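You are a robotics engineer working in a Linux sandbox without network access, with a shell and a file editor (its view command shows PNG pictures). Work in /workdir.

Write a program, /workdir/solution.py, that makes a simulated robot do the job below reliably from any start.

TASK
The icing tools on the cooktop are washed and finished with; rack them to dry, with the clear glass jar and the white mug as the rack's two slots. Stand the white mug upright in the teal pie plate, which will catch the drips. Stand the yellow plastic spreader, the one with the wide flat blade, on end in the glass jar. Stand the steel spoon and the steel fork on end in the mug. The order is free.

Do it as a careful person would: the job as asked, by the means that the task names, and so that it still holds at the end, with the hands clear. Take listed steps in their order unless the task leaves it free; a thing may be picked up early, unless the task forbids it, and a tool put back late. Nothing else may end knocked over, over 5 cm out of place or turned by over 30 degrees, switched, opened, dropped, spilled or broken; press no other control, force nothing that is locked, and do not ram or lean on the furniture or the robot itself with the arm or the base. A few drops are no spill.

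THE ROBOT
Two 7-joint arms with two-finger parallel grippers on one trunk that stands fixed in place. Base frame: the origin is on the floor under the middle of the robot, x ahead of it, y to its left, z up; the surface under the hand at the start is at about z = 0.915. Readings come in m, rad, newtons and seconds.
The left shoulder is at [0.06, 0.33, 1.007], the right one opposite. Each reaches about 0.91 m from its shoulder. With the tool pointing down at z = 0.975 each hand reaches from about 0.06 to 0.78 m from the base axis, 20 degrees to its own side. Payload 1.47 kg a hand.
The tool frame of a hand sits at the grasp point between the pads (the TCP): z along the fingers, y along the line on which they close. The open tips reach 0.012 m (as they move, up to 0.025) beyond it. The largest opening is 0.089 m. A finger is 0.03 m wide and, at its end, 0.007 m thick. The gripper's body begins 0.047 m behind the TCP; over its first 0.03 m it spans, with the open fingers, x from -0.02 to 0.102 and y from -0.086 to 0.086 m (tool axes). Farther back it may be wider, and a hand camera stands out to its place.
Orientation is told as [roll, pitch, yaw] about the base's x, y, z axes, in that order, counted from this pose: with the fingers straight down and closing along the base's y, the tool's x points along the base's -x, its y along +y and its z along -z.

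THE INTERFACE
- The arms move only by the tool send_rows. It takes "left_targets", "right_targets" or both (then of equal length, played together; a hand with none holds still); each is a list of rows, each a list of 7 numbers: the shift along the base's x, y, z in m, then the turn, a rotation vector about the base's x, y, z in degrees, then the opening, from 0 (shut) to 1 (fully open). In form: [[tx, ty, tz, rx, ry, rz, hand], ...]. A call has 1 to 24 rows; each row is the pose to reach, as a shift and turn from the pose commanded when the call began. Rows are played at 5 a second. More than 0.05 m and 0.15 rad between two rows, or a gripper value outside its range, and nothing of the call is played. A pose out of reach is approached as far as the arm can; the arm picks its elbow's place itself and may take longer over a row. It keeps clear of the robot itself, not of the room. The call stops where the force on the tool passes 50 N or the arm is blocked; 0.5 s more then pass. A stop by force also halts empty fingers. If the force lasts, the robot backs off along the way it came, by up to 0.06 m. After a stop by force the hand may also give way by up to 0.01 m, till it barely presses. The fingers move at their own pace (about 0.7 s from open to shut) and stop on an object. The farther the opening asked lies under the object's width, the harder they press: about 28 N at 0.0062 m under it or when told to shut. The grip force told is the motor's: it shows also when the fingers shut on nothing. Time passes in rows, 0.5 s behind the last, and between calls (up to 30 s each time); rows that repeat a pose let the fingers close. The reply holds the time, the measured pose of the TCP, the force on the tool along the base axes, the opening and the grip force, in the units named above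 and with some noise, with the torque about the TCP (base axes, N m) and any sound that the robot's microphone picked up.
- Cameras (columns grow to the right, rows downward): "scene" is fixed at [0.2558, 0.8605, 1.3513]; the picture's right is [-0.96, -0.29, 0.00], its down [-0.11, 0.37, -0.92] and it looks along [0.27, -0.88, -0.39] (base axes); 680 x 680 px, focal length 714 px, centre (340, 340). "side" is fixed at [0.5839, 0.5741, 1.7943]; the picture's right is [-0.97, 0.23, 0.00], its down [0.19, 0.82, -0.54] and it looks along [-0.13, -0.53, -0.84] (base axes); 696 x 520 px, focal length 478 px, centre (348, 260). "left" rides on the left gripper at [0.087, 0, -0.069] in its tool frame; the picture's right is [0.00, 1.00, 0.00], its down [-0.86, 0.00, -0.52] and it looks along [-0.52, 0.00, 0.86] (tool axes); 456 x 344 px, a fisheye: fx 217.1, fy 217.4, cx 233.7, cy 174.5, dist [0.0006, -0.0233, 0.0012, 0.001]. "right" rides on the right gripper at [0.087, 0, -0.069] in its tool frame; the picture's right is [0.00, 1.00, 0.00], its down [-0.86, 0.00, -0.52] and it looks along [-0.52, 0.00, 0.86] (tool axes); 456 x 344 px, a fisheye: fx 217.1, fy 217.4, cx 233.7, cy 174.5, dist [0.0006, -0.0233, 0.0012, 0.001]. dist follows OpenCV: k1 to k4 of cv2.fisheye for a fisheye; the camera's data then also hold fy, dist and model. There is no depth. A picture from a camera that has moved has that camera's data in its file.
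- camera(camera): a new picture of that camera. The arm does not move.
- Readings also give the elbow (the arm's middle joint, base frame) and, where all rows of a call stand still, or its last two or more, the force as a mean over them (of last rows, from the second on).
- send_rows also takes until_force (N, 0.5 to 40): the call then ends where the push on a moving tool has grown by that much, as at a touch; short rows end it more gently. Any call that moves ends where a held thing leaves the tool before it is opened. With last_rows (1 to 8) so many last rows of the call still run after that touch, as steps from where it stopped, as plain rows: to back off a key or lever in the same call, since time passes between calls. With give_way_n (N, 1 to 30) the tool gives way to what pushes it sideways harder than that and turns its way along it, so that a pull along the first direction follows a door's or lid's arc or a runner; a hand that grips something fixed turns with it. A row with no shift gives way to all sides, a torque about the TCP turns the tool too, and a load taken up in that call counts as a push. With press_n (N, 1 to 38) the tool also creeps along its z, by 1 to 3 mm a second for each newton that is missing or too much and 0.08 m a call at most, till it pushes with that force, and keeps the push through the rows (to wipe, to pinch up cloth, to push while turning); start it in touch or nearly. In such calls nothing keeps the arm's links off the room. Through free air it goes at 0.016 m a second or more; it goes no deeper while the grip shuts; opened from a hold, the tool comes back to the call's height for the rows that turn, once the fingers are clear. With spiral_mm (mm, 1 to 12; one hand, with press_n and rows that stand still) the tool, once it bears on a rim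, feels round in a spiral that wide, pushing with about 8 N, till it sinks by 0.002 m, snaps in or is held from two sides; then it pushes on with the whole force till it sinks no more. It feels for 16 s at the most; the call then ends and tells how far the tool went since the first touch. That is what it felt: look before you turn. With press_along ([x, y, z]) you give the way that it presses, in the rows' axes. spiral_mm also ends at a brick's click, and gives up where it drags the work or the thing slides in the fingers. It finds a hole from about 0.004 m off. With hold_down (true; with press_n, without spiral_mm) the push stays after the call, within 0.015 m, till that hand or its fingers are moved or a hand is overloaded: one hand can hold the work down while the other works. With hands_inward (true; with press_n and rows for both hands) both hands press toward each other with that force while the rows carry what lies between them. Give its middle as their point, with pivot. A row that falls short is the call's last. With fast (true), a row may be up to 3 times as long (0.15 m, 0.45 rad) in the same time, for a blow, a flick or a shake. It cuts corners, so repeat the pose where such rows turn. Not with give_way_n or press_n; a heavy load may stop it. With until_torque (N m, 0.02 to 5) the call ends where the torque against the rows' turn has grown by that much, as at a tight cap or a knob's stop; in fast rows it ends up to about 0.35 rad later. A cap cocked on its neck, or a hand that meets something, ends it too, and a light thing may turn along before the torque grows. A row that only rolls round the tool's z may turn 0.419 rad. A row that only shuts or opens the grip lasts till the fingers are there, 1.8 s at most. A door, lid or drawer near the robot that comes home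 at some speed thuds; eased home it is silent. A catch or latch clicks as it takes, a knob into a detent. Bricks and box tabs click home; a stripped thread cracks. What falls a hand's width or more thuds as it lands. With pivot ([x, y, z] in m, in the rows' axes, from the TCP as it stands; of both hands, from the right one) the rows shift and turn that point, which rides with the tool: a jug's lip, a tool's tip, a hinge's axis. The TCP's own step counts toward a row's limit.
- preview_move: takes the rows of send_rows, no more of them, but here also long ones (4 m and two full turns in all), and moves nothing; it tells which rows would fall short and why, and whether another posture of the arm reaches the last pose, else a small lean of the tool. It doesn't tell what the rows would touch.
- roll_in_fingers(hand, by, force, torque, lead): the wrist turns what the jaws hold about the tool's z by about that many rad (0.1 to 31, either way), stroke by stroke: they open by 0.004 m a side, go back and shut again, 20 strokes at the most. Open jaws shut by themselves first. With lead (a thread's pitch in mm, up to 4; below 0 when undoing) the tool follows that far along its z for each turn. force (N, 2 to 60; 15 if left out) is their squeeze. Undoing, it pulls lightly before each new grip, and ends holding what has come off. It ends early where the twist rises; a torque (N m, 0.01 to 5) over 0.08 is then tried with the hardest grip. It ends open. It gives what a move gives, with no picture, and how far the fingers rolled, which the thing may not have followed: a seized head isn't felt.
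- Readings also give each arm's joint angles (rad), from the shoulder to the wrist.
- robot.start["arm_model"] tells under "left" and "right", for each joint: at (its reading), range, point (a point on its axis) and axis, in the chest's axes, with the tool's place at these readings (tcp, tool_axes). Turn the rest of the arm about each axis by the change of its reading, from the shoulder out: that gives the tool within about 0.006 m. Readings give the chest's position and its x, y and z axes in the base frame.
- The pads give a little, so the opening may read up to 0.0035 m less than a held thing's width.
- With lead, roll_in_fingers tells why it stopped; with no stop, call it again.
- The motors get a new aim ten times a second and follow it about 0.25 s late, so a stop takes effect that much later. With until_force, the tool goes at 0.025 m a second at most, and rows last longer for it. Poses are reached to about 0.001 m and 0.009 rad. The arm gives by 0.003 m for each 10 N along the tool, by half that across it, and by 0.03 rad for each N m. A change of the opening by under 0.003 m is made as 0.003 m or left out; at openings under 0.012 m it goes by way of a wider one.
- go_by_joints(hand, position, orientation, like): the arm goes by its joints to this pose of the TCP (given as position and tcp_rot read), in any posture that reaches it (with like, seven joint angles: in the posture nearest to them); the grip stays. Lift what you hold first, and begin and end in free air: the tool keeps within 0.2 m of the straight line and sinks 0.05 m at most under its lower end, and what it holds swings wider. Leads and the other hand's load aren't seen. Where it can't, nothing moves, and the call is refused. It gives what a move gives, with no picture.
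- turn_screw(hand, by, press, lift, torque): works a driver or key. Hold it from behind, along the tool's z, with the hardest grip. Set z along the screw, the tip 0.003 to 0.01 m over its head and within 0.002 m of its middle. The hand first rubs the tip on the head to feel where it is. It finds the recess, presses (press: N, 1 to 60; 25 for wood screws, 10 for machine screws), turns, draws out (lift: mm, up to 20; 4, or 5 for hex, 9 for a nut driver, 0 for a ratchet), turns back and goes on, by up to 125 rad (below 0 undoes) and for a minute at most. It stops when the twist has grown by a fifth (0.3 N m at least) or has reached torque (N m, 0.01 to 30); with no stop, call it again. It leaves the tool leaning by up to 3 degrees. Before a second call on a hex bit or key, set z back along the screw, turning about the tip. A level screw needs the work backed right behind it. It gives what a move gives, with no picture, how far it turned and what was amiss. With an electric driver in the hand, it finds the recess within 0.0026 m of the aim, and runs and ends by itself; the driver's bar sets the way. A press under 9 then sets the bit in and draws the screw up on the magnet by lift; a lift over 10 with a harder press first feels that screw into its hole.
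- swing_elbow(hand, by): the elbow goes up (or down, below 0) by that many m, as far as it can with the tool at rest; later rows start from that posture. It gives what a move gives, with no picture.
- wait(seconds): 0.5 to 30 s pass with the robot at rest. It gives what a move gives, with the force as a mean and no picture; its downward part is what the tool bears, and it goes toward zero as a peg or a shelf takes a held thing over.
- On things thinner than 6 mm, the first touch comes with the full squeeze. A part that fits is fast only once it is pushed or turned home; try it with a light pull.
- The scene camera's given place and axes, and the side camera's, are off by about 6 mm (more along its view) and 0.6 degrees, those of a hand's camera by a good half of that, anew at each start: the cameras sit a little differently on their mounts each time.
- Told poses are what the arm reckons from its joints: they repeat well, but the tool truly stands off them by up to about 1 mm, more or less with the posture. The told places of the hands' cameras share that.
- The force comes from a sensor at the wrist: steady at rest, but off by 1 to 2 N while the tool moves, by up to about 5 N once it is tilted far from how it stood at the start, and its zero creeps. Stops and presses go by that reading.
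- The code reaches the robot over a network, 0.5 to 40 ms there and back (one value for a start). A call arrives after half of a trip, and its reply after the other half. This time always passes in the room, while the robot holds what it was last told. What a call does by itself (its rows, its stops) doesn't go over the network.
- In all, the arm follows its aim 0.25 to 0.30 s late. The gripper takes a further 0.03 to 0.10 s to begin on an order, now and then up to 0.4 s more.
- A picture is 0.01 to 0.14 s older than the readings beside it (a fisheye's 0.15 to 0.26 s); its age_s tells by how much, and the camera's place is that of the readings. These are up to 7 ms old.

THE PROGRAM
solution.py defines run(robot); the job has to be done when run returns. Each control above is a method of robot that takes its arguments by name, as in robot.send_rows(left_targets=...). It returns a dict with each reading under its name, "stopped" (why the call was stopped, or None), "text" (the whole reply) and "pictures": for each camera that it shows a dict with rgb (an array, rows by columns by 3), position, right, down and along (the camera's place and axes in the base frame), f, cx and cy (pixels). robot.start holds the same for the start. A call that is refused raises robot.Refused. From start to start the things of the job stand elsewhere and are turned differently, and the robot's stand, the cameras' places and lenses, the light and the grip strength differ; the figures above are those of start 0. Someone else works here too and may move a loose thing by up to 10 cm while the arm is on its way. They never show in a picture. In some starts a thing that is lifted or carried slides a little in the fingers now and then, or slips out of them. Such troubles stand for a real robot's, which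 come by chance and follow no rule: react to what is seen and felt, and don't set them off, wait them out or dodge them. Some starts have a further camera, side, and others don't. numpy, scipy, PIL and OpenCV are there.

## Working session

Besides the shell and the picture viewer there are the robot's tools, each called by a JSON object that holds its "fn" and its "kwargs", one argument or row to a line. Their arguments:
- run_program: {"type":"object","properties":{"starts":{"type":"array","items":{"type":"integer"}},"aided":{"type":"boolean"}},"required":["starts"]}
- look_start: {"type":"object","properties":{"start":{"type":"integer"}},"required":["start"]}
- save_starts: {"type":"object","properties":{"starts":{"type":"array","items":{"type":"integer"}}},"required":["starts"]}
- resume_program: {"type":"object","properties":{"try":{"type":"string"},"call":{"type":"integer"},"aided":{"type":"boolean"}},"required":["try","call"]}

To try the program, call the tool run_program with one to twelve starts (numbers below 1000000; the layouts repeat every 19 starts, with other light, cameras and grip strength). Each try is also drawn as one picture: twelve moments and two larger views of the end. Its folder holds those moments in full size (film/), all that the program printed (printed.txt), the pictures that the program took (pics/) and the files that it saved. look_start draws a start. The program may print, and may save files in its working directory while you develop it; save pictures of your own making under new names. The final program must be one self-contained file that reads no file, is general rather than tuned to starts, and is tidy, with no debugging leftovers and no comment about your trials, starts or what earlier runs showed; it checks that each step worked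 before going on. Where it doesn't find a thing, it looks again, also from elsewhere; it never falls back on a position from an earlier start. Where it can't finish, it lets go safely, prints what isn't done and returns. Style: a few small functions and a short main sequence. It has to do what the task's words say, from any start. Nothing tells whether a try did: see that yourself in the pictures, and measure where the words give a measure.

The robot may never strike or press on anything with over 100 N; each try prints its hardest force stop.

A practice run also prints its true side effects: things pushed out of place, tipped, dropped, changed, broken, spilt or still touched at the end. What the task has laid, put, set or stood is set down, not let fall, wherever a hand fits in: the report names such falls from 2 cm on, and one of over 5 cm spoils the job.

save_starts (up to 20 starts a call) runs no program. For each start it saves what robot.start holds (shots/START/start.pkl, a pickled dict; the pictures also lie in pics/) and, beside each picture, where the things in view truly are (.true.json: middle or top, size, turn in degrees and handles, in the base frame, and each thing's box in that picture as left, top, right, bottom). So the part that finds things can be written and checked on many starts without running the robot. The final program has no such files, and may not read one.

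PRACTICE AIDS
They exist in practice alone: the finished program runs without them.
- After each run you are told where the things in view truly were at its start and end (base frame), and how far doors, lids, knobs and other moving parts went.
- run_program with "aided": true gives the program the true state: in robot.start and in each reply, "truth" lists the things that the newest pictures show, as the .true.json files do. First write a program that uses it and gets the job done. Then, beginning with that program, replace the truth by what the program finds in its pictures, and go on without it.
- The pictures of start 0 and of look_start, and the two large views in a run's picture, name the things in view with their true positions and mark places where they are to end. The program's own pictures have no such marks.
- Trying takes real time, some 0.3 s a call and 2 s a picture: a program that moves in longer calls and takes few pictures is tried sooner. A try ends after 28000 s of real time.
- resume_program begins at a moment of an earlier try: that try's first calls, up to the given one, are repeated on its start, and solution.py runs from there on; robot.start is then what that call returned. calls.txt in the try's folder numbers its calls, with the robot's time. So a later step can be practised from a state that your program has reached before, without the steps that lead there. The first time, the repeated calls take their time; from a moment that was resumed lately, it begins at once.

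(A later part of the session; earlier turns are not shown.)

```bash
cd /workdir && cat mk.sh && cat src/a_kin.py src/b_move.py
```

```text
#!/bin/bash
# ./mk.sh : with the log;  ./mk.sh final : without
cd /workdir
if [ "$1" = final ]; then cat src/[a-f]_*.py | grep -v '^ *note(' > solution.py; else cat src/[a-f]_*.py src/z_log.py > solution.py; fi
import functools

import cv2
import numpy as np
from scipy import ndimage
from scipy.optimize import least_squares, minimize
from scipy.spatial.transform import Rotation

# ---------------------------------------------------------------- the arms

UP = np.array([0.0, 0.0, 1.0])
TOOL_DOWN = np.diag([-1.0, 1.0, -1.0])
SHOULDER = {"left": np.array([0.06, 0.33, 1.007]), "right": np.array([0.06, -0.33, 1.007])}
MIRROR = {"left": -1.0, "right": 1.0}
# From each joint to the next, and from the last one to the TCP, with all joints at zero.
LINKS = np.array([[0, 0, 0], [0, 0, 0], [0.0525, 0, 0.293], [-0.0775, 0, 0.3425],
                  [0, 0, 0], [-0.076, 0, 0.097], [0, 0, 0.1498]])
JOINT_LOW = np.array([-3.05, -2.02, -3.05, -0.05, -3.05, -1.65, -3.05])
JOINT_HIGH = np.array([3.05, 2.05, 3.05, 3.15, 3.05, 3.10, 3.05])
STRAIGHT = 0.4  # the elbow's angle at full stretch
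# Balls that cover the links: joint, place from that joint (y outward), radius.
ARM_BALLS = np.array([
    [1, 0, 0, 0, .09], [2, 0, 0, .11, .07], [2, 0, 0, .2, .055], [3, 0, -.025, 0, .057],
    [3, 0, .092, 0, .057], [3, -.042, .085, .047, .05], [3, -.077, .07, .092, .05],
    [3, -.077, 0, .117, .055], [3, -.077, 0, .187, .05], [4, 0, .045, -.105, .04],
    [4, 0, .065, -.055, .035], [4, 0, .05, 0, .05], [5, 0, -.02, 0, .05],
    [5, -.076, 0, 0, .054], [5, -.076, 0, .065, .048]])
# Balls that cover the gripper, its camera and, last, the fingers: place in the tool frame, radius, and
# how far each moves along y with the opening.
HAND_BALLS = np.array(
    [[0, 0, -.155, .046, 0], [-.04, 0, -.098, .031, 0], [.092, 0, -.074, .022, 0], [.06, 0, -.103, .018, 0]]
    + [[0, s * y, z, radius, s * spread] for y, z, radius, spread in
       ((.018, -.115, .04, 0), (.022, -.075, .032, 0), (.04, -.052, .02, .3), (.01, -.02, .016, .5), (.004, .008, .015, .5))
       for s in (1, -1)])
OWN_BALLS = len(ARM_BALLS) + len(HAND_BALLS)


def unit(v):
    return v / np.linalg.norm(v, axis=-1, keepdims=True)


def heading(angle):
    return np.stack([np.cos(angle), np.sin(angle), np.zeros_like(angle)], -1)


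def apply(rot, v):
    return np.einsum("...ij,...j->...i", rot, v)


def mesh(*axes):
    """Every combination of the values, as one array for each axis."""
    return [a.ravel() for a in np.meshgrid(*axes, indexing="ij")]


def turned(yaw):
    return Rotation.from_rotvec(np.multiply.outer(yaw, UP)).as_matrix()


def tool_axes(yaw, tilt, roll=0.0):
    """Tool axes that lean toward the heading yaw, with the camera on the side away from it."""
    angles = np.stack(np.broadcast_arrays(yaw, roll, -tilt), -1)
    return Rotation.from_euler("ZXY", angles).as_matrix() @ TOOL_DOWN


class Pose:
    """One place with its axes, or many of them."""

    def __init__(self, pos, rot=np.eye(3)):
        self.pos, self.rot = np.asarray(pos, float), rot

    def __matmul__(self, other):
        return Pose(self.pos + apply(self.rot, other.pos), self.rot @ other.rot)

    def __getitem__(self, index):
        return Pose(self.pos[index], self.rot[index])

    def __add__(self, shift):
        return Pose(self.pos + shift, self.rot)

    def inverse(self):
        back = self.rot.swapaxes(-1, -2)
        return Pose(-apply(back, self.pos), back)

    def carry(self, points):
        """Where points (m, 3) of this frame are."""
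        return self.pos[..., None, :] + points @ self.rot.swapaxes(-1, -2)

    def near(self, other, distance, angle):
        return (np.linalg.norm(self.pos - other.pos) < distance
                and Rotation.from_matrix(self.rot @ other.rot.T).magnitude() < angle)


def chain(side, q):
    """Axes and places of the seven joints and of the tool, for postures q (n, 7)."""
    rot, place = np.tile(np.eye(3), (len(q), 1, 1)), np.tile(SHOULDER[side], (len(q), 1))
    rots, places = [], []
    for j in range(7):
        a, b = (2, 0) if j % 2 else (0, 1)
        angle = q[:, j, None] * (1 if j % 2 else MIRROR[side])
        c, s, old, rot = np.cos(angle), np.sin(angle), rot, rot.copy()
        rot[..., a], rot[..., b] = c * old[..., a] + s * old[..., b], c * old[..., b] - s * old[..., a]
        rots.append(rot)
        places.append(place)
        place = place + rot @ LINKS[j]
    return np.stack(rots + [rot * [-1, -1, 1]], 1), np.stack(places + [place], 1)


def tool_pose(side, q):
    rots, places = chain(side, q)
    return Pose(places[:, 7], rots[:, 7])


def solve_joints(side, goal, q, steps=40):
    """Postures nearest to q that reach the tool poses, and whether each does."""
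    for _ in range(steps):
        rots, places = chain(side, q)
        turn = Rotation.from_matrix(goal.rot @ rots[:, 7].swapaxes(1, 2)).as_rotvec()
        error = np.concatenate([goal.pos - places[:, 7], 0.3 * turn], 1)
        axes = np.stack([rots[:, j, :, 1] if j % 2 else MIRROR[side] * rots[:, j, :, 2] for j in range(7)], 1)
        jac = np.concatenate([np.cross(axes, places[:, 7:] - places[:, :7]), 0.3 * axes], 2)
        step = (jac @ np.linalg.solve(jac.swapaxes(1, 2) @ jac + 2e-4 * np.eye(6), error[..., None]))[..., 0]
        q = q + step / np.maximum(1, np.abs(step).max(1, keepdims=True) / 0.4)
        q[:, ::2] = (q[:, ::2] + np.pi) % (2 * np.pi) - np.pi
    inside = ((q > JOINT_LOW + 0.08) & (q < JOINT_HIGH - 0.08)).all(1) & (q[:, 3] > STRAIGHT + 0.1)
    return q, inside & (np.linalg.norm(error, axis=1) < 5e-4)


# ---------------------------------------------------------------- the room

TOP = 0.915


def block(low, high, pad=0.0):
    """An obstacle: middle, half sizes, radius of its upright edges, padding all round."""
    low, high = np.array(low, float), np.array(high, float)
    return [*(low + high) / 2, *(high - low) / 2, 0.0, pad]


def column(xy, radius, bottom, top):
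    return [xy[0], xy[1], (bottom + top) / 2, 0, 0, (top - bottom) / 2, radius, 0.0]


def ball_shapes(middles, radii):
    return np.c_[middles, np.zeros((len(middles), 4)), radii]


# The fixed things around the cooktop, from the axis of the mixer's bowl.
COOKTOP = np.array([[-.305, -.24], [.27, .515]])
KITCHEN = np.array([
    block([-.31, -.24, 0], [.37, .52, TOP]),            # range
    block([-.39, -.24, 0], [0, .52, .87]),              # oven handle
    block([.27, -.24, 0], [.40, .52, 1.18]),            # backguard and knobs
    block([.37, -1, 0], [1, 1, 3]),                     # wall
    block([-.05, .61, 0], [1, 1, 3]),                   # pillar
    block([-.505, -1.2, 0], [.4, -.40, 2]),             # fridge
    block([-.556, -.43, 0], [-.5, -.397, 2]),           # fridge handles
    [.055, 0, .93, .075, 0, .017, .09, 0],              # mixer foot
    column([0, 0], .085, TOP, 1.0),                     # mixer bowl
    column([0, 0], .104, 1.0, 1.11),
    column([.17, 0], .045, TOP, 1.2),                   # mixer post
    block([-.025, 0, 1.258], [.15, 0, 1.258], .07),     # mixer head
    block([-.09, -.01, 1.25], [0, .01, 1.27], .018),
    block([.095, 0, 1.25], [.115, .08, 1.27], .012),    # speed dial
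    column([0, 0], .035, 1.1, 1.2)])                    # whisk
ROBOT_STAND = np.array([column([-.1, 0], .04, 0, 3), block([-.2, -.5, 0], [.2, .5, .75])])

# A thing's x runs toward its handle, blade or head, and its z is zero on what it rests on.
# Columns that cover the vessels: place along x, radius, height.
COLUMNS = {"mug": [(0, .04, .097), (.055, .02, .09)], "plate": [(0, .092, .03)], "jar": [(0, .035, .136)]}
# Balls that cover what is carried.
SHAFT = [[x, 0, .007, .008] for x in np.linspace(-.088, .03, 8)]
BALLS = {
    "mug": np.array([[0, 0, .03, .046], [0, 0, .07, .046], [.055, 0, .05, .025]]),
    "spreader": np.array([[x, 0, .008, .015] for x in (-.078, -.056, -.034, -.012, .012)]
                         + [[x, s * y, .003, .014] for x, y in ((.035, .01), (.058, .018), (.08, .028))
                            for s in (1, -1)] + [[.08, 0, .003, .014]]),
    "spoon": np.array(SHAFT + [[.05, 0, .008, .016], [.074, 0, .008, .02]]),
    "fork": np.array(SHAFT + [[x, 0, .008, .014] for x in (.045, .065, .085)])}
# The ends that the tools are stood on.
FOOT = {"spreader": np.array([-.09, 0, .008]), "spoon": np.array([.094, 0, .014]), "fork": np.array([.0975, 0, .018])}


def gaps(balls, radii, shapes):
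    """The least gap between any ball and any shape, for each set of balls (n, m, 3)."""
    shapes = np.reshape(shapes, (-1, 8)).astype(np.float32)
    x, y, z = np.moveaxis(balls, -1, 0).astype(np.float32, order="C")
    least = np.full(x.shape, np.inf, np.float32)
    for mx, my, mz, hx, hy, hz, radius, pad in shapes:
        if hx or hy or hz:
            flat = np.sqrt(np.maximum(np.abs(x - mx) - hx, 0) ** 2 + np.maximum(np.abs(y - my) - hy, 0) ** 2) - radius
            high = np.abs(z - mz) - hz
            gap = np.sqrt(np.maximum(flat, 0) ** 2 + np.maximum(high, 0) ** 2) + np.minimum(np.maximum(flat, high), 0)
        else:
            gap = np.sqrt((x - mx) ** 2 + (y - my) ** 2 + (z - mz) ** 2)
        np.minimum(least, gap - pad, out=least)
    return (least - radii).min(1, initial=np.inf)


class Room:
    """Where the kitchen and the loose things are."""

    def __init__(self):
        self.origin, self.fixed, self.shapes, self.poses = None, None, {}, {}
        self.doubtful = {*COLUMNS, *BALLS}  # the things that have to be searched for

    def set_origin(self, xy):
        self.origin = np.array([*xy, 0.0])
        kitchen = KITCHEN + np.r_[self.origin, np.zeros(5)]
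        self.fixed, self.shapes["top"] = np.vstack([kitchen[1:], ROBOT_STAND]), kitchen[:1]

    def put(self, name, pose):
        self.poses[name] = pose
        self.doubtful.discard(name)
        if name in COLUMNS:
            self.shapes[name] = np.array([column(pose.pos + x * pose.rot[:, 0], radius, TOP, pose.pos[2] + height)
                                          for x, radius, height in COLUMNS[name]])
        else:
            self.shapes[name] = ball_shapes(pose.carry(BALLS[name][:, :3]), BALLS[name][:, 3])

    def forget(self, name):
        del self.poses[name], self.shapes[name]

    def lose(self, name, last_pose):
        self.poses[name] = last_pose
        self.doubtful.add(name)

    def only(self, names):
        return [shape for name in names for shape in self.shapes.get(name, [])]

    def without(self, names):
        return [*self.fixed, *self.only(set(self.shapes) - set(names))]

    def raised_top(self, height):
        return self.shapes["top"] + [0, 0, height, 0, 0, 0, 0, 0]


# ---------------------------------------------------------------- moving

FULL_WIDTH = 0.089
EMPTY_GAP = 0.0012


class Trouble(Exception):
    """A step did not work as planned."""


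class Arm:
    """One arm: its commanded pose, what it holds, and moves that keep it off the room."""

    def __init__(self, robot, side, room):
        self.robot, self.side, self.room = robot, side, room
        self.other, self.width = None, FULL_WIDTH
        self.held, self.hold = None, Pose([0, 0, 0])  # the thing in the fingers and its pose in the tool frame
        self.retreat = None  # where a straight approach began
        self.rng, self.variety = np.random.default_rng(0), 0.0  # variety: how much chance has a say in a choice
        self.read(robot.start)

    def read(self, reply, aim=None):
        self.q = np.array(reply[self.side + "_joint angles"])
        self.gap = reply[self.side + "_finger_gap"]
        self.force = np.array(reply[self.side + "_contact_force"])
        self.at = Pose(reply[self.side + "_position"],
                       Rotation.from_euler("xyz", reply[self.side + "_tcp_rot"]).as_matrix() @ TOOL_DOWN)
        self.aim = self.at if aim is None or reply["stopped"] else aim
        if self.held and self.gap < EMPTY_GAP:
            lost, self.held = self.held, None
            self.room.lose(lost, self.at @ self.hold)
            raise Trouble(f"the {lost} slipped out")

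    def balls(self, q, width=None):
        """Places (n, m, 3) and radii of the balls that cover arm, hand and load."""
        rots, places = chain(self.side, q)
        joints = ARM_BALLS[:, 0].astype(int)
        links = places[:, joints] + apply(rots[:, joints], ARM_BALLS[:, 1:4] * [1, -MIRROR[self.side], 1])
        width = np.reshape(self.gap if width is None else width, (-1, 1, 1))
        tool, load = Pose(places[:, 7], rots[:, 7]), BALLS.get(self.held, np.zeros((0, 4)))
        hand = tool.carry(HAND_BALLS[:, :3] + width * HAND_BALLS[:, 4:] * [0, 1, 0])
        balls = np.concatenate([links, hand, (tool @ self.hold).carry(load[:, :3])], 1)
        return balls, np.concatenate([ARM_BALLS[:, 4], HAND_BALLS[:, 3], load[:, 3]])

    def shapes(self, pad=0.0):
        """The arm and then its load, as obstacles."""
        balls, radii = self.balls(self.q[None])
        return ball_shapes(balls[0], radii + pad)

    def clearance(self, q, width=None, skip=(), extra=()):
        """How far the postures keep from everything; fingers and load may touch the things in skip."""
        balls, radii = self.balls(q, width)
        body = OWN_BALLS - 4
        shoulder = ball_shapes(SHOULDER[self.side] - np.outer([0, .1], UP), [.07, .07])
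        other = [] if "other arm" in skip else self.other.shapes(0.015)
        return np.minimum.reduce([gaps(balls, radii, [*self.room.without(skip), *other, *extra]),
                                  gaps(balls[:, 9:], radii[9:], shoulder),
                                  gaps(balls[:, :body], radii[:body], self.room.only(skip))])

    def postures(self, goals, tries=6):
        """Postures that reach the tool poses, and which pose each is for."""
        which = np.repeat(np.arange(len(goals.pos)), tries)
        toward = goals.pos[which] - SHOULDER[self.side]
        swivel = self.rng.normal(0, 0.6, len(which))
        seeds = np.tile([0, 0.3, 0, 1.4, 0, 1.2, 0], (len(which), 1)).astype(float)
        seeds[:, 0] = MIRROR[self.side] * np.arctan2(toward[:, 1], toward[:, 0]) - swivel
        seeds[:, 2] = swivel
        seeds[:, 4:] += self.rng.normal(0, [0.8, 0.3, 2.0], (len(which), 3))
        seeds[::tries] = self.q
        q, ok = solve_joints(self.side, goals[which], seeds, 25)
        return q[ok], which[ok]

    def slide(self, q, shift, **how):
        """Where straight moves from the postures q end, and their least clearance on the way."""
        start, least = tool_pose(self.side, q), self.clearance(q, **how)
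        steps = int(np.ceil(np.abs(shift).max() / 0.03))
        for step in range(steps):
            q, ok = solve_joints(self.side, start + shift * (step + 1) / steps, q, 5)
            least = np.where(ok, np.minimum(least, self.clearance(q, **how)), -1)
        return q, least

    @staticmethod
    def strain(q, clearance=1.0):
        """The cost of postures: a twisted or stretched arm, joints near their ends, little room."""
        cramped = (0.3 - np.minimum(q - JOINT_LOW, JOINT_HIGH - q)).clip(0).sum(1) + (0.8 - q[:, 3]).clip(0)
        return 0.5 * (np.abs(q[:, 2]) - 0.7).clip(0) + 2 * cramped + 100 * np.maximum(0.015 - clearance, 0)

    def effort(self, q, clearance=1.0):
        return 0.3 * self.length(q, self.q) + self.strain(q, clearance)

    def ease(self, rests, grips, back, **how):
        """For each grip, the least strain of bringing the thing to any of the poses in which it may rest."""
        grip, rest = mesh(np.arange(len(grips.pos)), np.arange(len(rests.pos)))
        q, which = self.postures(rests[rest] @ grips[grip], 3)
        least = np.full(len(grips.pos), np.inf)
        if len(q):
            q, clearance = self.slide(q, back, **how)
            np.minimum.at(least, grip[which], self.strain(q, clearance - 0.01))
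        return least

    @staticmethod
    def length(a, b):
        return np.linalg.norm((a - b) * [1.2, 1.5, 1, 1.2, 0.7, 0.7, 0.5], axis=-1)

    def clear_between(self, a, b, free):
        """Whether the straight ways by joints from postures a to b (n, 7) are free all along."""
        clear = np.ones(len(a), bool)
        steps = int(self.length(a, b).max(initial=0) / 0.05) + 2
        for part in np.array_split(self.rng.permutation(np.linspace(0, 1, steps)), 6):
            if clear.any() and len(part):
                q = (a[clear, None] + (b - a)[clear, None] * part[:, None]).reshape(-1, 7)
                clear[clear] = free(q).reshape(-1, len(part)).all(1)
        return clear

    def branch(self, ways, toward, reach, free):
        """Some free ways, each a random step longer than one of those given."""
        count = 100
        parents = [ways[k] for k in self.rng.integers(0, len(ways), count)]
        tips = np.array([way[-1] for way in parents])
        seeds = tips + self.rng.random((count, 1)) ** 4 * (toward - tips) + self.rng.normal(0, reach, (count, 7))
        shifts = reach * self.rng.normal([-0.4, 0, 0.4], 0.7, (count, 3))
        q, ok = solve_joints(self.side, tool_pose(self.side, seeds) + shifts, seeds, 8)
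        ok[ok] = self.clear_between(tips[ok], q[ok], free)
        return [way + [tip] for way, tip, good in zip(parents, q, ok) if good]

    def route(self, goal):
        """Postures that lead from here to the goal without dipping, and with any load over the cooktop."""
        ends = np.array([self.q, goal])
        height = gaps(*self.balls(ends), self.room.shapes["top"]).min()
        floor = self.room.raised_top(np.clip(height - 0.035, 0, 0.135))
        tight = self.clearance(ends, extra=floor) - 0.002
        front = min(*tool_pose(self.side, ends).pos[:, 0], self.room.origin[0] - 0.24) - 0.03 if self.held else 0

        def free(q):
            margin = (tight + 0.04 * np.linalg.norm(q[:, None] - ends, axis=2)).min(1).clip(None, 0.02)
            return (self.clearance(q, extra=floor) >= margin) & (tool_pose(self.side, q).pos[:, 0] > front)

        def tips_and_costs(ways):
            tips = np.array([way[-1] for way in ways])
            spent = [(self.length(np.array(way[1:] + way[-1:]), np.array(way)) + 0.3).sum() for way in ways]
            return tips, spent + 3 * tool_pose(self.side, tips).pos[:, 2]

        out, back = [[self.q]], [[goal]]
        for reach in (0.06, 0.08, 0.1, 0.12, 0.15, 0.2):
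            (a, cost_a), (b, cost_b) = tips_and_costs(out), tips_and_costs(back)
            i, j = mesh(np.arange(len(a)), np.arange(len(b)))
            order = np.argsort(cost_a[i] + self.length(a[i], b[j]) + cost_b[j])
            tried = order[np.unique(np.geomspace(1, len(order), 300).astype(int)) - 1]
            good = tried[self.clear_between(a[i[tried]], b[j[tried]], free)]
            if len(good):
                return out[i[good[0]]][1:] + back[j[good[0]]][::-1]
            out += self.branch(out, goal, reach, free)
            back += self.branch(back, self.q, reach, free)
        return None

    def go(self, way):
        """Travel by joints through the postures, in pieces short enough to keep to that way."""
        self.retreat = None
        for corner in way:
            pieces = int(np.ceil((np.abs(corner - self.q) * [1, 1.3, 1, 1.3, 1, 1, 0.4]).max() - 0.02))
            for q in np.linspace(self.q, corner, pieces + 1)[1:]:
                self.step(q)

    def step(self, q, halvings=2):
        aim = tool_pose(self.side, q[None])[0]
        angles = Rotation.from_matrix(aim.rot @ TOOL_DOWN).as_euler("xyz")
        try:
            reply = self.robot.go_by_joints(hand=self.side, position=aim.pos.tolist(),
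                                            orientation=angles.tolist(), like=q.tolist())
        except self.robot.Refused as refusal:
            if not halvings:
                raise Trouble(f"the {self.side} arm refuses a move: {refusal}")
            for part in ((self.q + q) / 2, q):
                self.step(part, halvings - 1)
            return
        self.read(reply, aim)
        if reply["stopped"]:
            raise Trouble(reply["stopped"])

    def hover(self, goals, back, cost, width=None, **how):
        """Stand off by back from the best of the tool poses, so that a straight move reaches it; tells which."""
        q, which = self.postures(goals)
        if len(q):
            width = np.broadcast_to(self.gap if width is None else width, cost.shape)[which]
            q, least = self.slide(q, np.broadcast_to(back, goals.pos.shape)[which], width=width, **how)
            total = cost[which] + self.effort(q, least) + self.variety * self.rng.random(len(cost))[which]
            for i in [i for i in np.argsort(total) if least[i] > 0.003 and total[i] < np.inf][:3]:
                way = self.route(q[i])
                if way:
                    note("hover", self.side, "clear %.3f cost %.2f total %.2f" % (least[i], cost[which[i]], total[i]), q[i].round(2), len(way))
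                    self.go(way)
                    self.retreat = self.aim
                    return which[i]
        raise Trouble(f"the {self.side} arm finds no clear way")

    def line(self, aim, step=0.02, hold=0, **stops):
        """Move straight; tells whether a touch or a stop ended the move."""
        shift, turn = aim.pos - self.aim.pos, Rotation.from_matrix(aim.rot @ self.aim.rot.T).as_rotvec()
        count = int(min(24 - hold, max(np.linalg.norm(shift) / step, np.linalg.norm(turn) / 0.1) + 1))
        shares = np.minimum(np.arange(1, count + hold + 1) / count, 1)
        rows = [[*(s * shift), *np.degrees(s * turn), self.width / FULL_WIDTH] for s in shares]
        reply = self.robot.send_rows(**{self.side + "_targets": rows}, **stops)
        self.read(reply, aim)
        return bool(reply["stopped"])

    def fingers(self, width):
        """Open or shut the fingers; opening lets go."""
        if width != self.width:
            self.width, self.held = width, None
            self.line(self.aim, hold=2)
```

```bash
cd /workdir && cat src/c_see.py src/d_match.py
```

```text
# ---------------------------------------------------------------- the hand cameras

CAMERA = Pose([0.087, 0, -0.069], np.array([[0, -.856, -.517], [1, 0, 0], [0, -.517, .856]]))
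# Corners of a finger: place in the tool frame, and how far each moves along y with the opening.
FINGER = np.array([[x, y, z, spread] for x in (-.016, .016)
                   for y, z, spread in ((-.001, .025, .5), (.009, .025, .5), (-.001, -.03, .5), (.045, -.034, .4))])
# The burner rings that the mixer does not hide: middle (from the bowl's axis) and radius.
RINGS = np.array([[-0.1345, 0.325, 0.1036], [0.167, 0.325, 0.0737], [-0.1345, -0.056, 0.0883]])


def grid(low, high, step, z):
    """Points (rows along x, columns along y) on a level plane."""
    x, y = np.meshgrid(np.arange(low[0], high[0], step), np.arange(low[1], high[1], step), indexing="ij")
    return np.stack([x, y, np.full_like(x, z)], -1)


def nudge(values):
    """The pose made of a shift and a rotation vector."""
    return Pose(values[..., :3], Rotation.from_rotvec(values[..., 3:]).as_matrix())


class View:
    """A fisheye picture from a hand, with the part of it that the gripper leaves free."""

    def __init__(self, picture, side, gap, blockers=()):
        self.picture, self.side, self.blockers = picture, side, blockers
        self.pose = Pose(picture["position"], np.column_stack([picture[k] for k in ("right", "down", "along")]))
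        self.colour = np.sqrt(picture["rgb"].astype(np.float32) / 255)
        self.free = np.zeros(self.colour.shape[:2], np.float32)
        cv2.circle(self.free, (round(picture["cx"]), round(picture["cy"])), round(1.05 * picture["f"]), 1.0, -1)
        self.free[round(picture["cy"] + 0.57 * picture["f"]):] = 0
        for hand in (1, -1):
            corners = (FINGER[:, :3] + gap * FINGER[:, 3:] * [0, 1, 0]) * [1, hand, 1]
            cv2.fillConvexPoly(self.free, cv2.convexHull(self.pixels(corners, CAMERA).round().astype(np.int32)), 0.0)

    def pixels(self, points, pose=None):
        """Column and row of each point, as seen from the camera's pose or from another one."""
        pose, lens = pose or self.pose, self.picture
        x, y, z = np.moveaxis(((points - pose.pos[..., None, :]) @ pose.rot).astype(np.float32), -1, 0)
        aside = np.hypot(x, y) + 1e-9
        angle = np.arctan2(aside, z)
        scale = angle * np.polyval(np.float32([*lens["dist"][::-1], 1]), angle ** 2) / aside
        return np.stack([lens["cx"] + lens["f"] * x * scale, lens["cy"] + lens["fy"] * y * scale], -1)

    def sample(self, image, points, pose=None):
        """The values at the points of an image made from this picture."""
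        pixels = self.pixels(points, pose).astype(np.float32)
        values = cv2.remap(image, pixels.reshape(-1, pixels.shape[-2], 2), None, cv2.INTER_LINEAR)
        return values.reshape(pixels.shape[:-1] + image.shape[2:])

    def shows(self, points, shapes, pose=None):
        """Whether each point is in the picture with none of the shapes before it."""
        return self.unhidden(points, shapes, pose) * self.sample(self.free, points, pose)

    def unhidden(self, points, shapes, pose=None):
        toward = (pose or self.pose).pos[..., None, :] - points
        sight = points[..., None, :] + toward[..., None, :] * np.linspace(0.02, 0.9, 12)[:, None]
        return gaps(sight.reshape(-1, 12, 3), 0.002, [*shapes, *self.blockers]).reshape(toward.shape[:-1]) > 0

    def tinted(self, tint, point):
        """One mix of the colours, blurred to the same grain at the point however far it is."""
        blur = max(0.7, 0.0009 * self.picture["f"] / np.linalg.norm(point - self.pose.pos))
        return cv2.GaussianBlur(self.colour @ np.float32(tint), (0, 0), blur), blur

    def thin_lines(self):
        return cv2.morphologyEx(self.colour.mean(2), cv2.MORPH_TOPHAT, np.ones((5, 5))) * self.free


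def find_cooktop(views):
    """Where the kitchen stands, from the burner rings; None if they are not seen."""
    step = 0.002
    points = grid((0.1, -0.7), (1.3, 0.7), step, TOP)
    lines = sum(view.sample(view.thin_lines().clip(0, 0.08), points) for view in views)
    lines = cv2.GaussianBlur(lines, (0, 0), 1) - cv2.GaussianBlur(lines, (0, 0), 5)
    stencil = np.zeros((451, 451), np.float32)
    for x, y, radius in RINGS / step:
        cv2.circle(stencil, (round(y) + 225, round(x) + 225), round(radius), 1.0)
    score = cv2.filter2D(lines, -1, stencil / stencil.sum(), borderType=cv2.BORDER_CONSTANT)
    best = np.unravel_index(score.argmax(), score.shape)
    rival = score[np.linalg.norm(points - points[best], axis=2) > 0.03].max()
    return points[best][:2] if score[best] > 1.8 * rival else None


def ring_sightings(view, origin):
    """Sight lines (in the camera's axes) to the burner rings as they show in a view, and the ring of each."""
    ring, angle = mesh(np.arange(len(RINGS)), np.linspace(0, 2 * np.pi, 90, endpoint=False))
    radii = RINGS[ring, 2:] + np.linspace(-0.012, 0.012, 61)
    spokes = (np.c_[RINGS[ring, :2] + origin, np.full(len(ring), TOP)][:, None]
              + radii[..., None] * heading(angle)[:, None])
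    lines = ndimage.gaussian_filter1d(view.sample(view.thin_lines(), spokes), 2)
    clear = (lines.max(1) > 0.04) & (lines.max(1) > 4 * np.median(lines, 1))
    points = spokes[np.arange(len(ring)), lines.argmax(1)][clear]
    return (points - view.pose.pos) @ view.pose.rot, RINGS[ring[clear]]


def calibrate(views, origin):
    """How each hand's camera sits off its told place, and the kitchen's place, such that the rings fit best."""
    sightings = [ring_sightings(view, origin) for view in views]
    spread = np.array([.002, .002, .003, .004, .004, .004] * 2 + [.01, .01])

    def unpack(values):
        values = values * spread
        return {"left": nudge(values[:6]), "right": nudge(values[6:12])}, origin + values[12:]

    def misfit(values, tolerance):
        (mounts, middle), errors = unpack(values), [values]
        for view, (rays, rings) in zip(views, sightings):
            pose = view.pose @ mounts[view.side]
            rays = rays @ pose.rot.T
            hits = pose.pos + rays * (TOP - pose.pos[2]) / rays[:, 2:]
            error = np.linalg.norm(hits[:, :2] - middle - rings[:, :2], axis=1) - rings[:, 2]
            errors.append(0.7 * np.tanh(error / (tolerance * np.linalg.norm(rays, axis=1))))
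        return np.concatenate(errors)

    values = np.zeros(14)
    for tolerance in (0.03, 0.012, 0.005):
        values = least_squares(misfit, values, args=[tolerance]).x
    return unpack(values)


# ---------------------------------------------------------------- finding things by their outlines

def outline(profile, face=0, spacing=0.006):
    """Points along both sides of a thing, from its half width and height along x.

    Each row has a place, the way on (with the brighter side to its left) and the face that it borders:
    1 for the top, -1 for the bottom, 0 for both."""
    run = np.r_[0, np.linalg.norm(np.diff(profile, axis=0), axis=1).cumsum()]
    marks = np.linspace(0, run[-1], 2 * int(run[-1] / spacing) + 1)
    points = np.stack([np.interp(marks, run, values) for values in np.transpose(profile)], 1)
    side = np.c_[points[1::2], unit(np.diff(points[::2], axis=0)), np.full(len(points) // 2, face)]
    return np.vstack([side * [1, -1, 1, 1, -1, 1, 1], side * [1, 1, 1, -1, -1, -1, 1]])


def oval(middle, length, width, z):
    angle = np.linspace(np.pi, 0, 19)
    return np.c_[middle + length * np.cos(angle), width * np.sin(angle), np.full(19, z)]


def hoop(radius, z, face=0, spacing=0.006):
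    return outline(oval(0, radius, radius, z), face, spacing)


def hollow(marks):
    """The same outline with its darker side in."""
    return marks * [1, 1, 1, -1, -1, -1, -1]


ROUND = ("plate", "jar")
GREY = (.33, .34, .33)
# How each thing shows: the mix of colours that brings it out, the contrast that counts as an edge, how far
# its outline can be trusted to be brighter inside, and the agreement that clutter reaches too.
LOOKS = {"plate": ((-1, 1, 0), .03, .7, .2), "mug": ((1, 0, 0), .08, .6, .24), "spreader": ((.5, .5, -1), .04, .7, .3),
         "fork": (GREY, .06, .5, .33), "spoon": (GREY, .06, .5, .33), "jar": (GREY, .02, .5, .21),
         "handle": (GREY, .04, .2, .3)}
OUTLINES = {
    "plate": np.vstack([hoop(radius, .029, spacing=.012) for radius in (.09, .0925, .095)]),
    "mug": np.vstack([hoop(.04, .096, 1), hoop(.038, .004, -1), hollow(hoop(.035, .094, -1))]
                     + [outline([[.043, .0065, z], [.062, .0065, z], [.073, .0065, end], [.074, 0, end]], face, .003)
                        for z, end, face in ((.08, .06, 1), (.02, .04, -1))]),
    "spreader": np.vstack([outline([[-.0905, 0, z], [-.0905, .0137, z], [.01, .0137, z]], face)
                           for z, face in ((.016, 1), (0, -1))]
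                          + [outline([[.012, .015, .002], [.08, .041, .003], [.092, .041, .003], [.092, 0, .003]])]),
    "fork": outline([[-.099, 0, .002], [-.095, .006, .002], [-.07, .0062, .002], [-.02, .0041, .009],
                     [.015, .003, .012], [.04, .0123, .006], [.07, .0123, .006], [.0975, .0123, .0185]]),
    "spoon": outline([[-.096, 0, .001], [-.092, .0063, .001], [-.07, .007, .001], [-.02, .0044, .007],
                      [.031, .0034, .015], *oval(.0645, .0303, .02, .015)[2:]]),
    "jar": np.vstack([hoop(.0345, .005, -1), hoop(.03, .009, 1), hollow(hoop(.026, .023, -1)), hollow(hoop(.027, .135))])}
OUTLINES["handle"] = OUTLINES["fork"][OUTLINES["fork"][:, 0] < 0]


def edge_terms(slope, contrast):
    """A slope (a complex number) capped in strength, and the same with its direction doubled to lose its sign."""
    strength = np.abs(slope) + 1e-6
    capped = slope / (strength + contrast)
    return capped, capped * slope / strength


def agreement(terms, inward, trust):
    """From -1 to 1: how well edges run along an outline whose inner side lies toward inward."""
    return (trust * terms[0] * np.conj(inward) + (1 - trust) * terms[1] * np.conj(inward) ** 2).real


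def judge(views, name, near, shapes, pull=300):
    """A function that weighs the evidence for poses of a thing near the given one: under 0 it speaks against."""
    (tint, contrast, trust, clutter), marks = LOOKS[name], OUTLINES[name]
    places, outward = marks[:, :3], np.cross(marks[:, 3:6], UP)
    witnesses = []
    for view in views:
        nearness = min(1, 0.25 / np.linalg.norm(view.pose.pos - near.pos)) ** 2
        image, blur = view.tinted(tint, near.pos)
        slopes = np.dstack([*np.gradient(image * np.float32(2.5 * blur))[::-1], view.free])
        witnesses.append((view, slopes, nearness * view.unhidden(near.carry(places), shapes)))

    def evidence(poses):
        points, further = poses.carry(places), poses.carry(places + 0.001 * marks[:, 3:6])
        total = -pull * ((points - near.carry(places)) ** 2).sum(2).mean(1)
        for view, slopes, weight in witnesses:
            eye = poses.inverse().carry(view.pose.pos[None]) - places
            on_edge = marks[:, 6] * eye[..., 2] * (outward * eye).sum(-1) <= 0
            ahead = (view.pixels(further) - view.pixels(points)) @ [1, 1j]
            inward = -1j * np.sign(eye[..., 2]) * ahead / (np.abs(ahead) + 1e-6)
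            seen = view.sample(slopes, points)
            fit = agreement(edge_terms(seen[..., :2] @ [1, 1j], contrast), inward, trust)
            total = total + ((fit - clutter) * seen[..., 2] * on_edge) @ weight / on_edge.sum(1)
        return total

    return evidence


def refine(evidence, pose, spread, pivot=None):
    """The pose near the given one with the most evidence; spread tells how far off it may be, about the pivot."""
    rng, pivot = np.random.default_rng(0), pivot or pose
    inner = pivot.inverse() @ pose
    for scale in (1, 0.6, 0.4, 0.25, 0.12):
        tries = pivot @ nudge(np.vstack([np.zeros(6), rng.normal(0, scale, (int(300 * scale) + 50, 6)) * spread]))
        scores = evidence(tries @ inner)
        pivot = tries[scores.argmax()]
    return pivot @ inner, scores.max()


def level_edges(views, name, plane, shapes):
    """The edges that the views show on a level plane, as their mean."""
    (tint, contrast), terms, seen = LOOKS[name][:2], 0, 0.4
    for view in views:
        weight = cv2.resize(view.shows(plane[3::6, 3::6], shapes), plane.shape[1::-1])
        along_x, along_y = np.gradient(view.sample(view.tinted(tint, plane.mean((0, 1)))[0], plane))
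        terms, seen = terms + weight * np.array(edge_terms(2 * (along_x + 1j * along_y), contrast)), seen + weight
    return terms / seen


def likely_places(views, name, low, high, shapes, count=4):
    """The level poses between the corners low and high where a thing's outline fits best."""
    step, marks = 0.002, OUTLINES[name]
    pad = int(np.linalg.norm(marks[:, :2], axis=1).max() / step) + 2
    heights = np.round(marks[:, 2] / 0.006) * 0.006
    planes = {z: grid(low - pad * step, high + pad * step, step, TOP + z) for z in set(heights)}
    edges = {z: level_edges(views, name, plane, shapes) for z, plane in planes.items()}
    response = functools.cache(lambda z, k: agreement(edges[z], np.complex64(1j ** (k / 6)), LOOKS[name][2]))
    rows, columns = np.subtract(planes[heights[0]].shape[:2], 2 * pad)
    yaws = np.radians(np.arange(0, 360, 360 if name in ROUND else 3))
    scores = np.zeros((len(yaws), rows, columns), np.float32)
    for score, yaw in zip(scores, yaws):
        cells = np.round(marks[:, :3] @ turned(yaw).T / step).astype(int) + pad
        inward = np.round((np.arctan2(marks[:, 4], marks[:, 3]) + yaw) * 12 / np.pi + 6).astype(int) % 24
        for (i, j, _), z, k in zip(cells, heights, inward):
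            score += response(z, k)[i:i + rows, j:j + columns]
    best = scores.max(0)
    i, j = np.nonzero(best == ndimage.maximum_filter(best, 9))
    return [Pose([low[0] + i[k] * step, low[1] + j[k] * step, TOP], turned(yaws[scores[:, i[k], j[k]].argmax()]))
            for k in np.argsort(-best[i, j])[:count]]


def disc(rng, count, least, most):
    return np.sqrt(rng.uniform(least ** 2, most ** 2, (count, 1))) * heading(rng.uniform(0, 2 * np.pi, count))


def ways_to_stand(name, floor, count=12000):
    """Random poses in which a tool may stand in its vessel, given the middle of that one's floor."""
    rng = np.random.default_rng(0)
    if name == "spreader":
        foot, mouth = disc(rng, count, 0, 0.018), disc(rng, count, 0, 0.018) + 0.13 * UP
    else:
        foot, mouth = disc(rng, count, 0, 0.03), disc(rng, count, 0.026, 0.034) + 0.09 * UP
    x = unit(foot - mouth) * np.sign(FOOT[name][0])
    y = unit(np.cross(foot - mouth + disc(rng, count, 0, 0.06), x))
    return Pose(floor + foot, np.stack([x, y, np.cross(x, y)], -1)) @ Pose(-FOOT[name])
```

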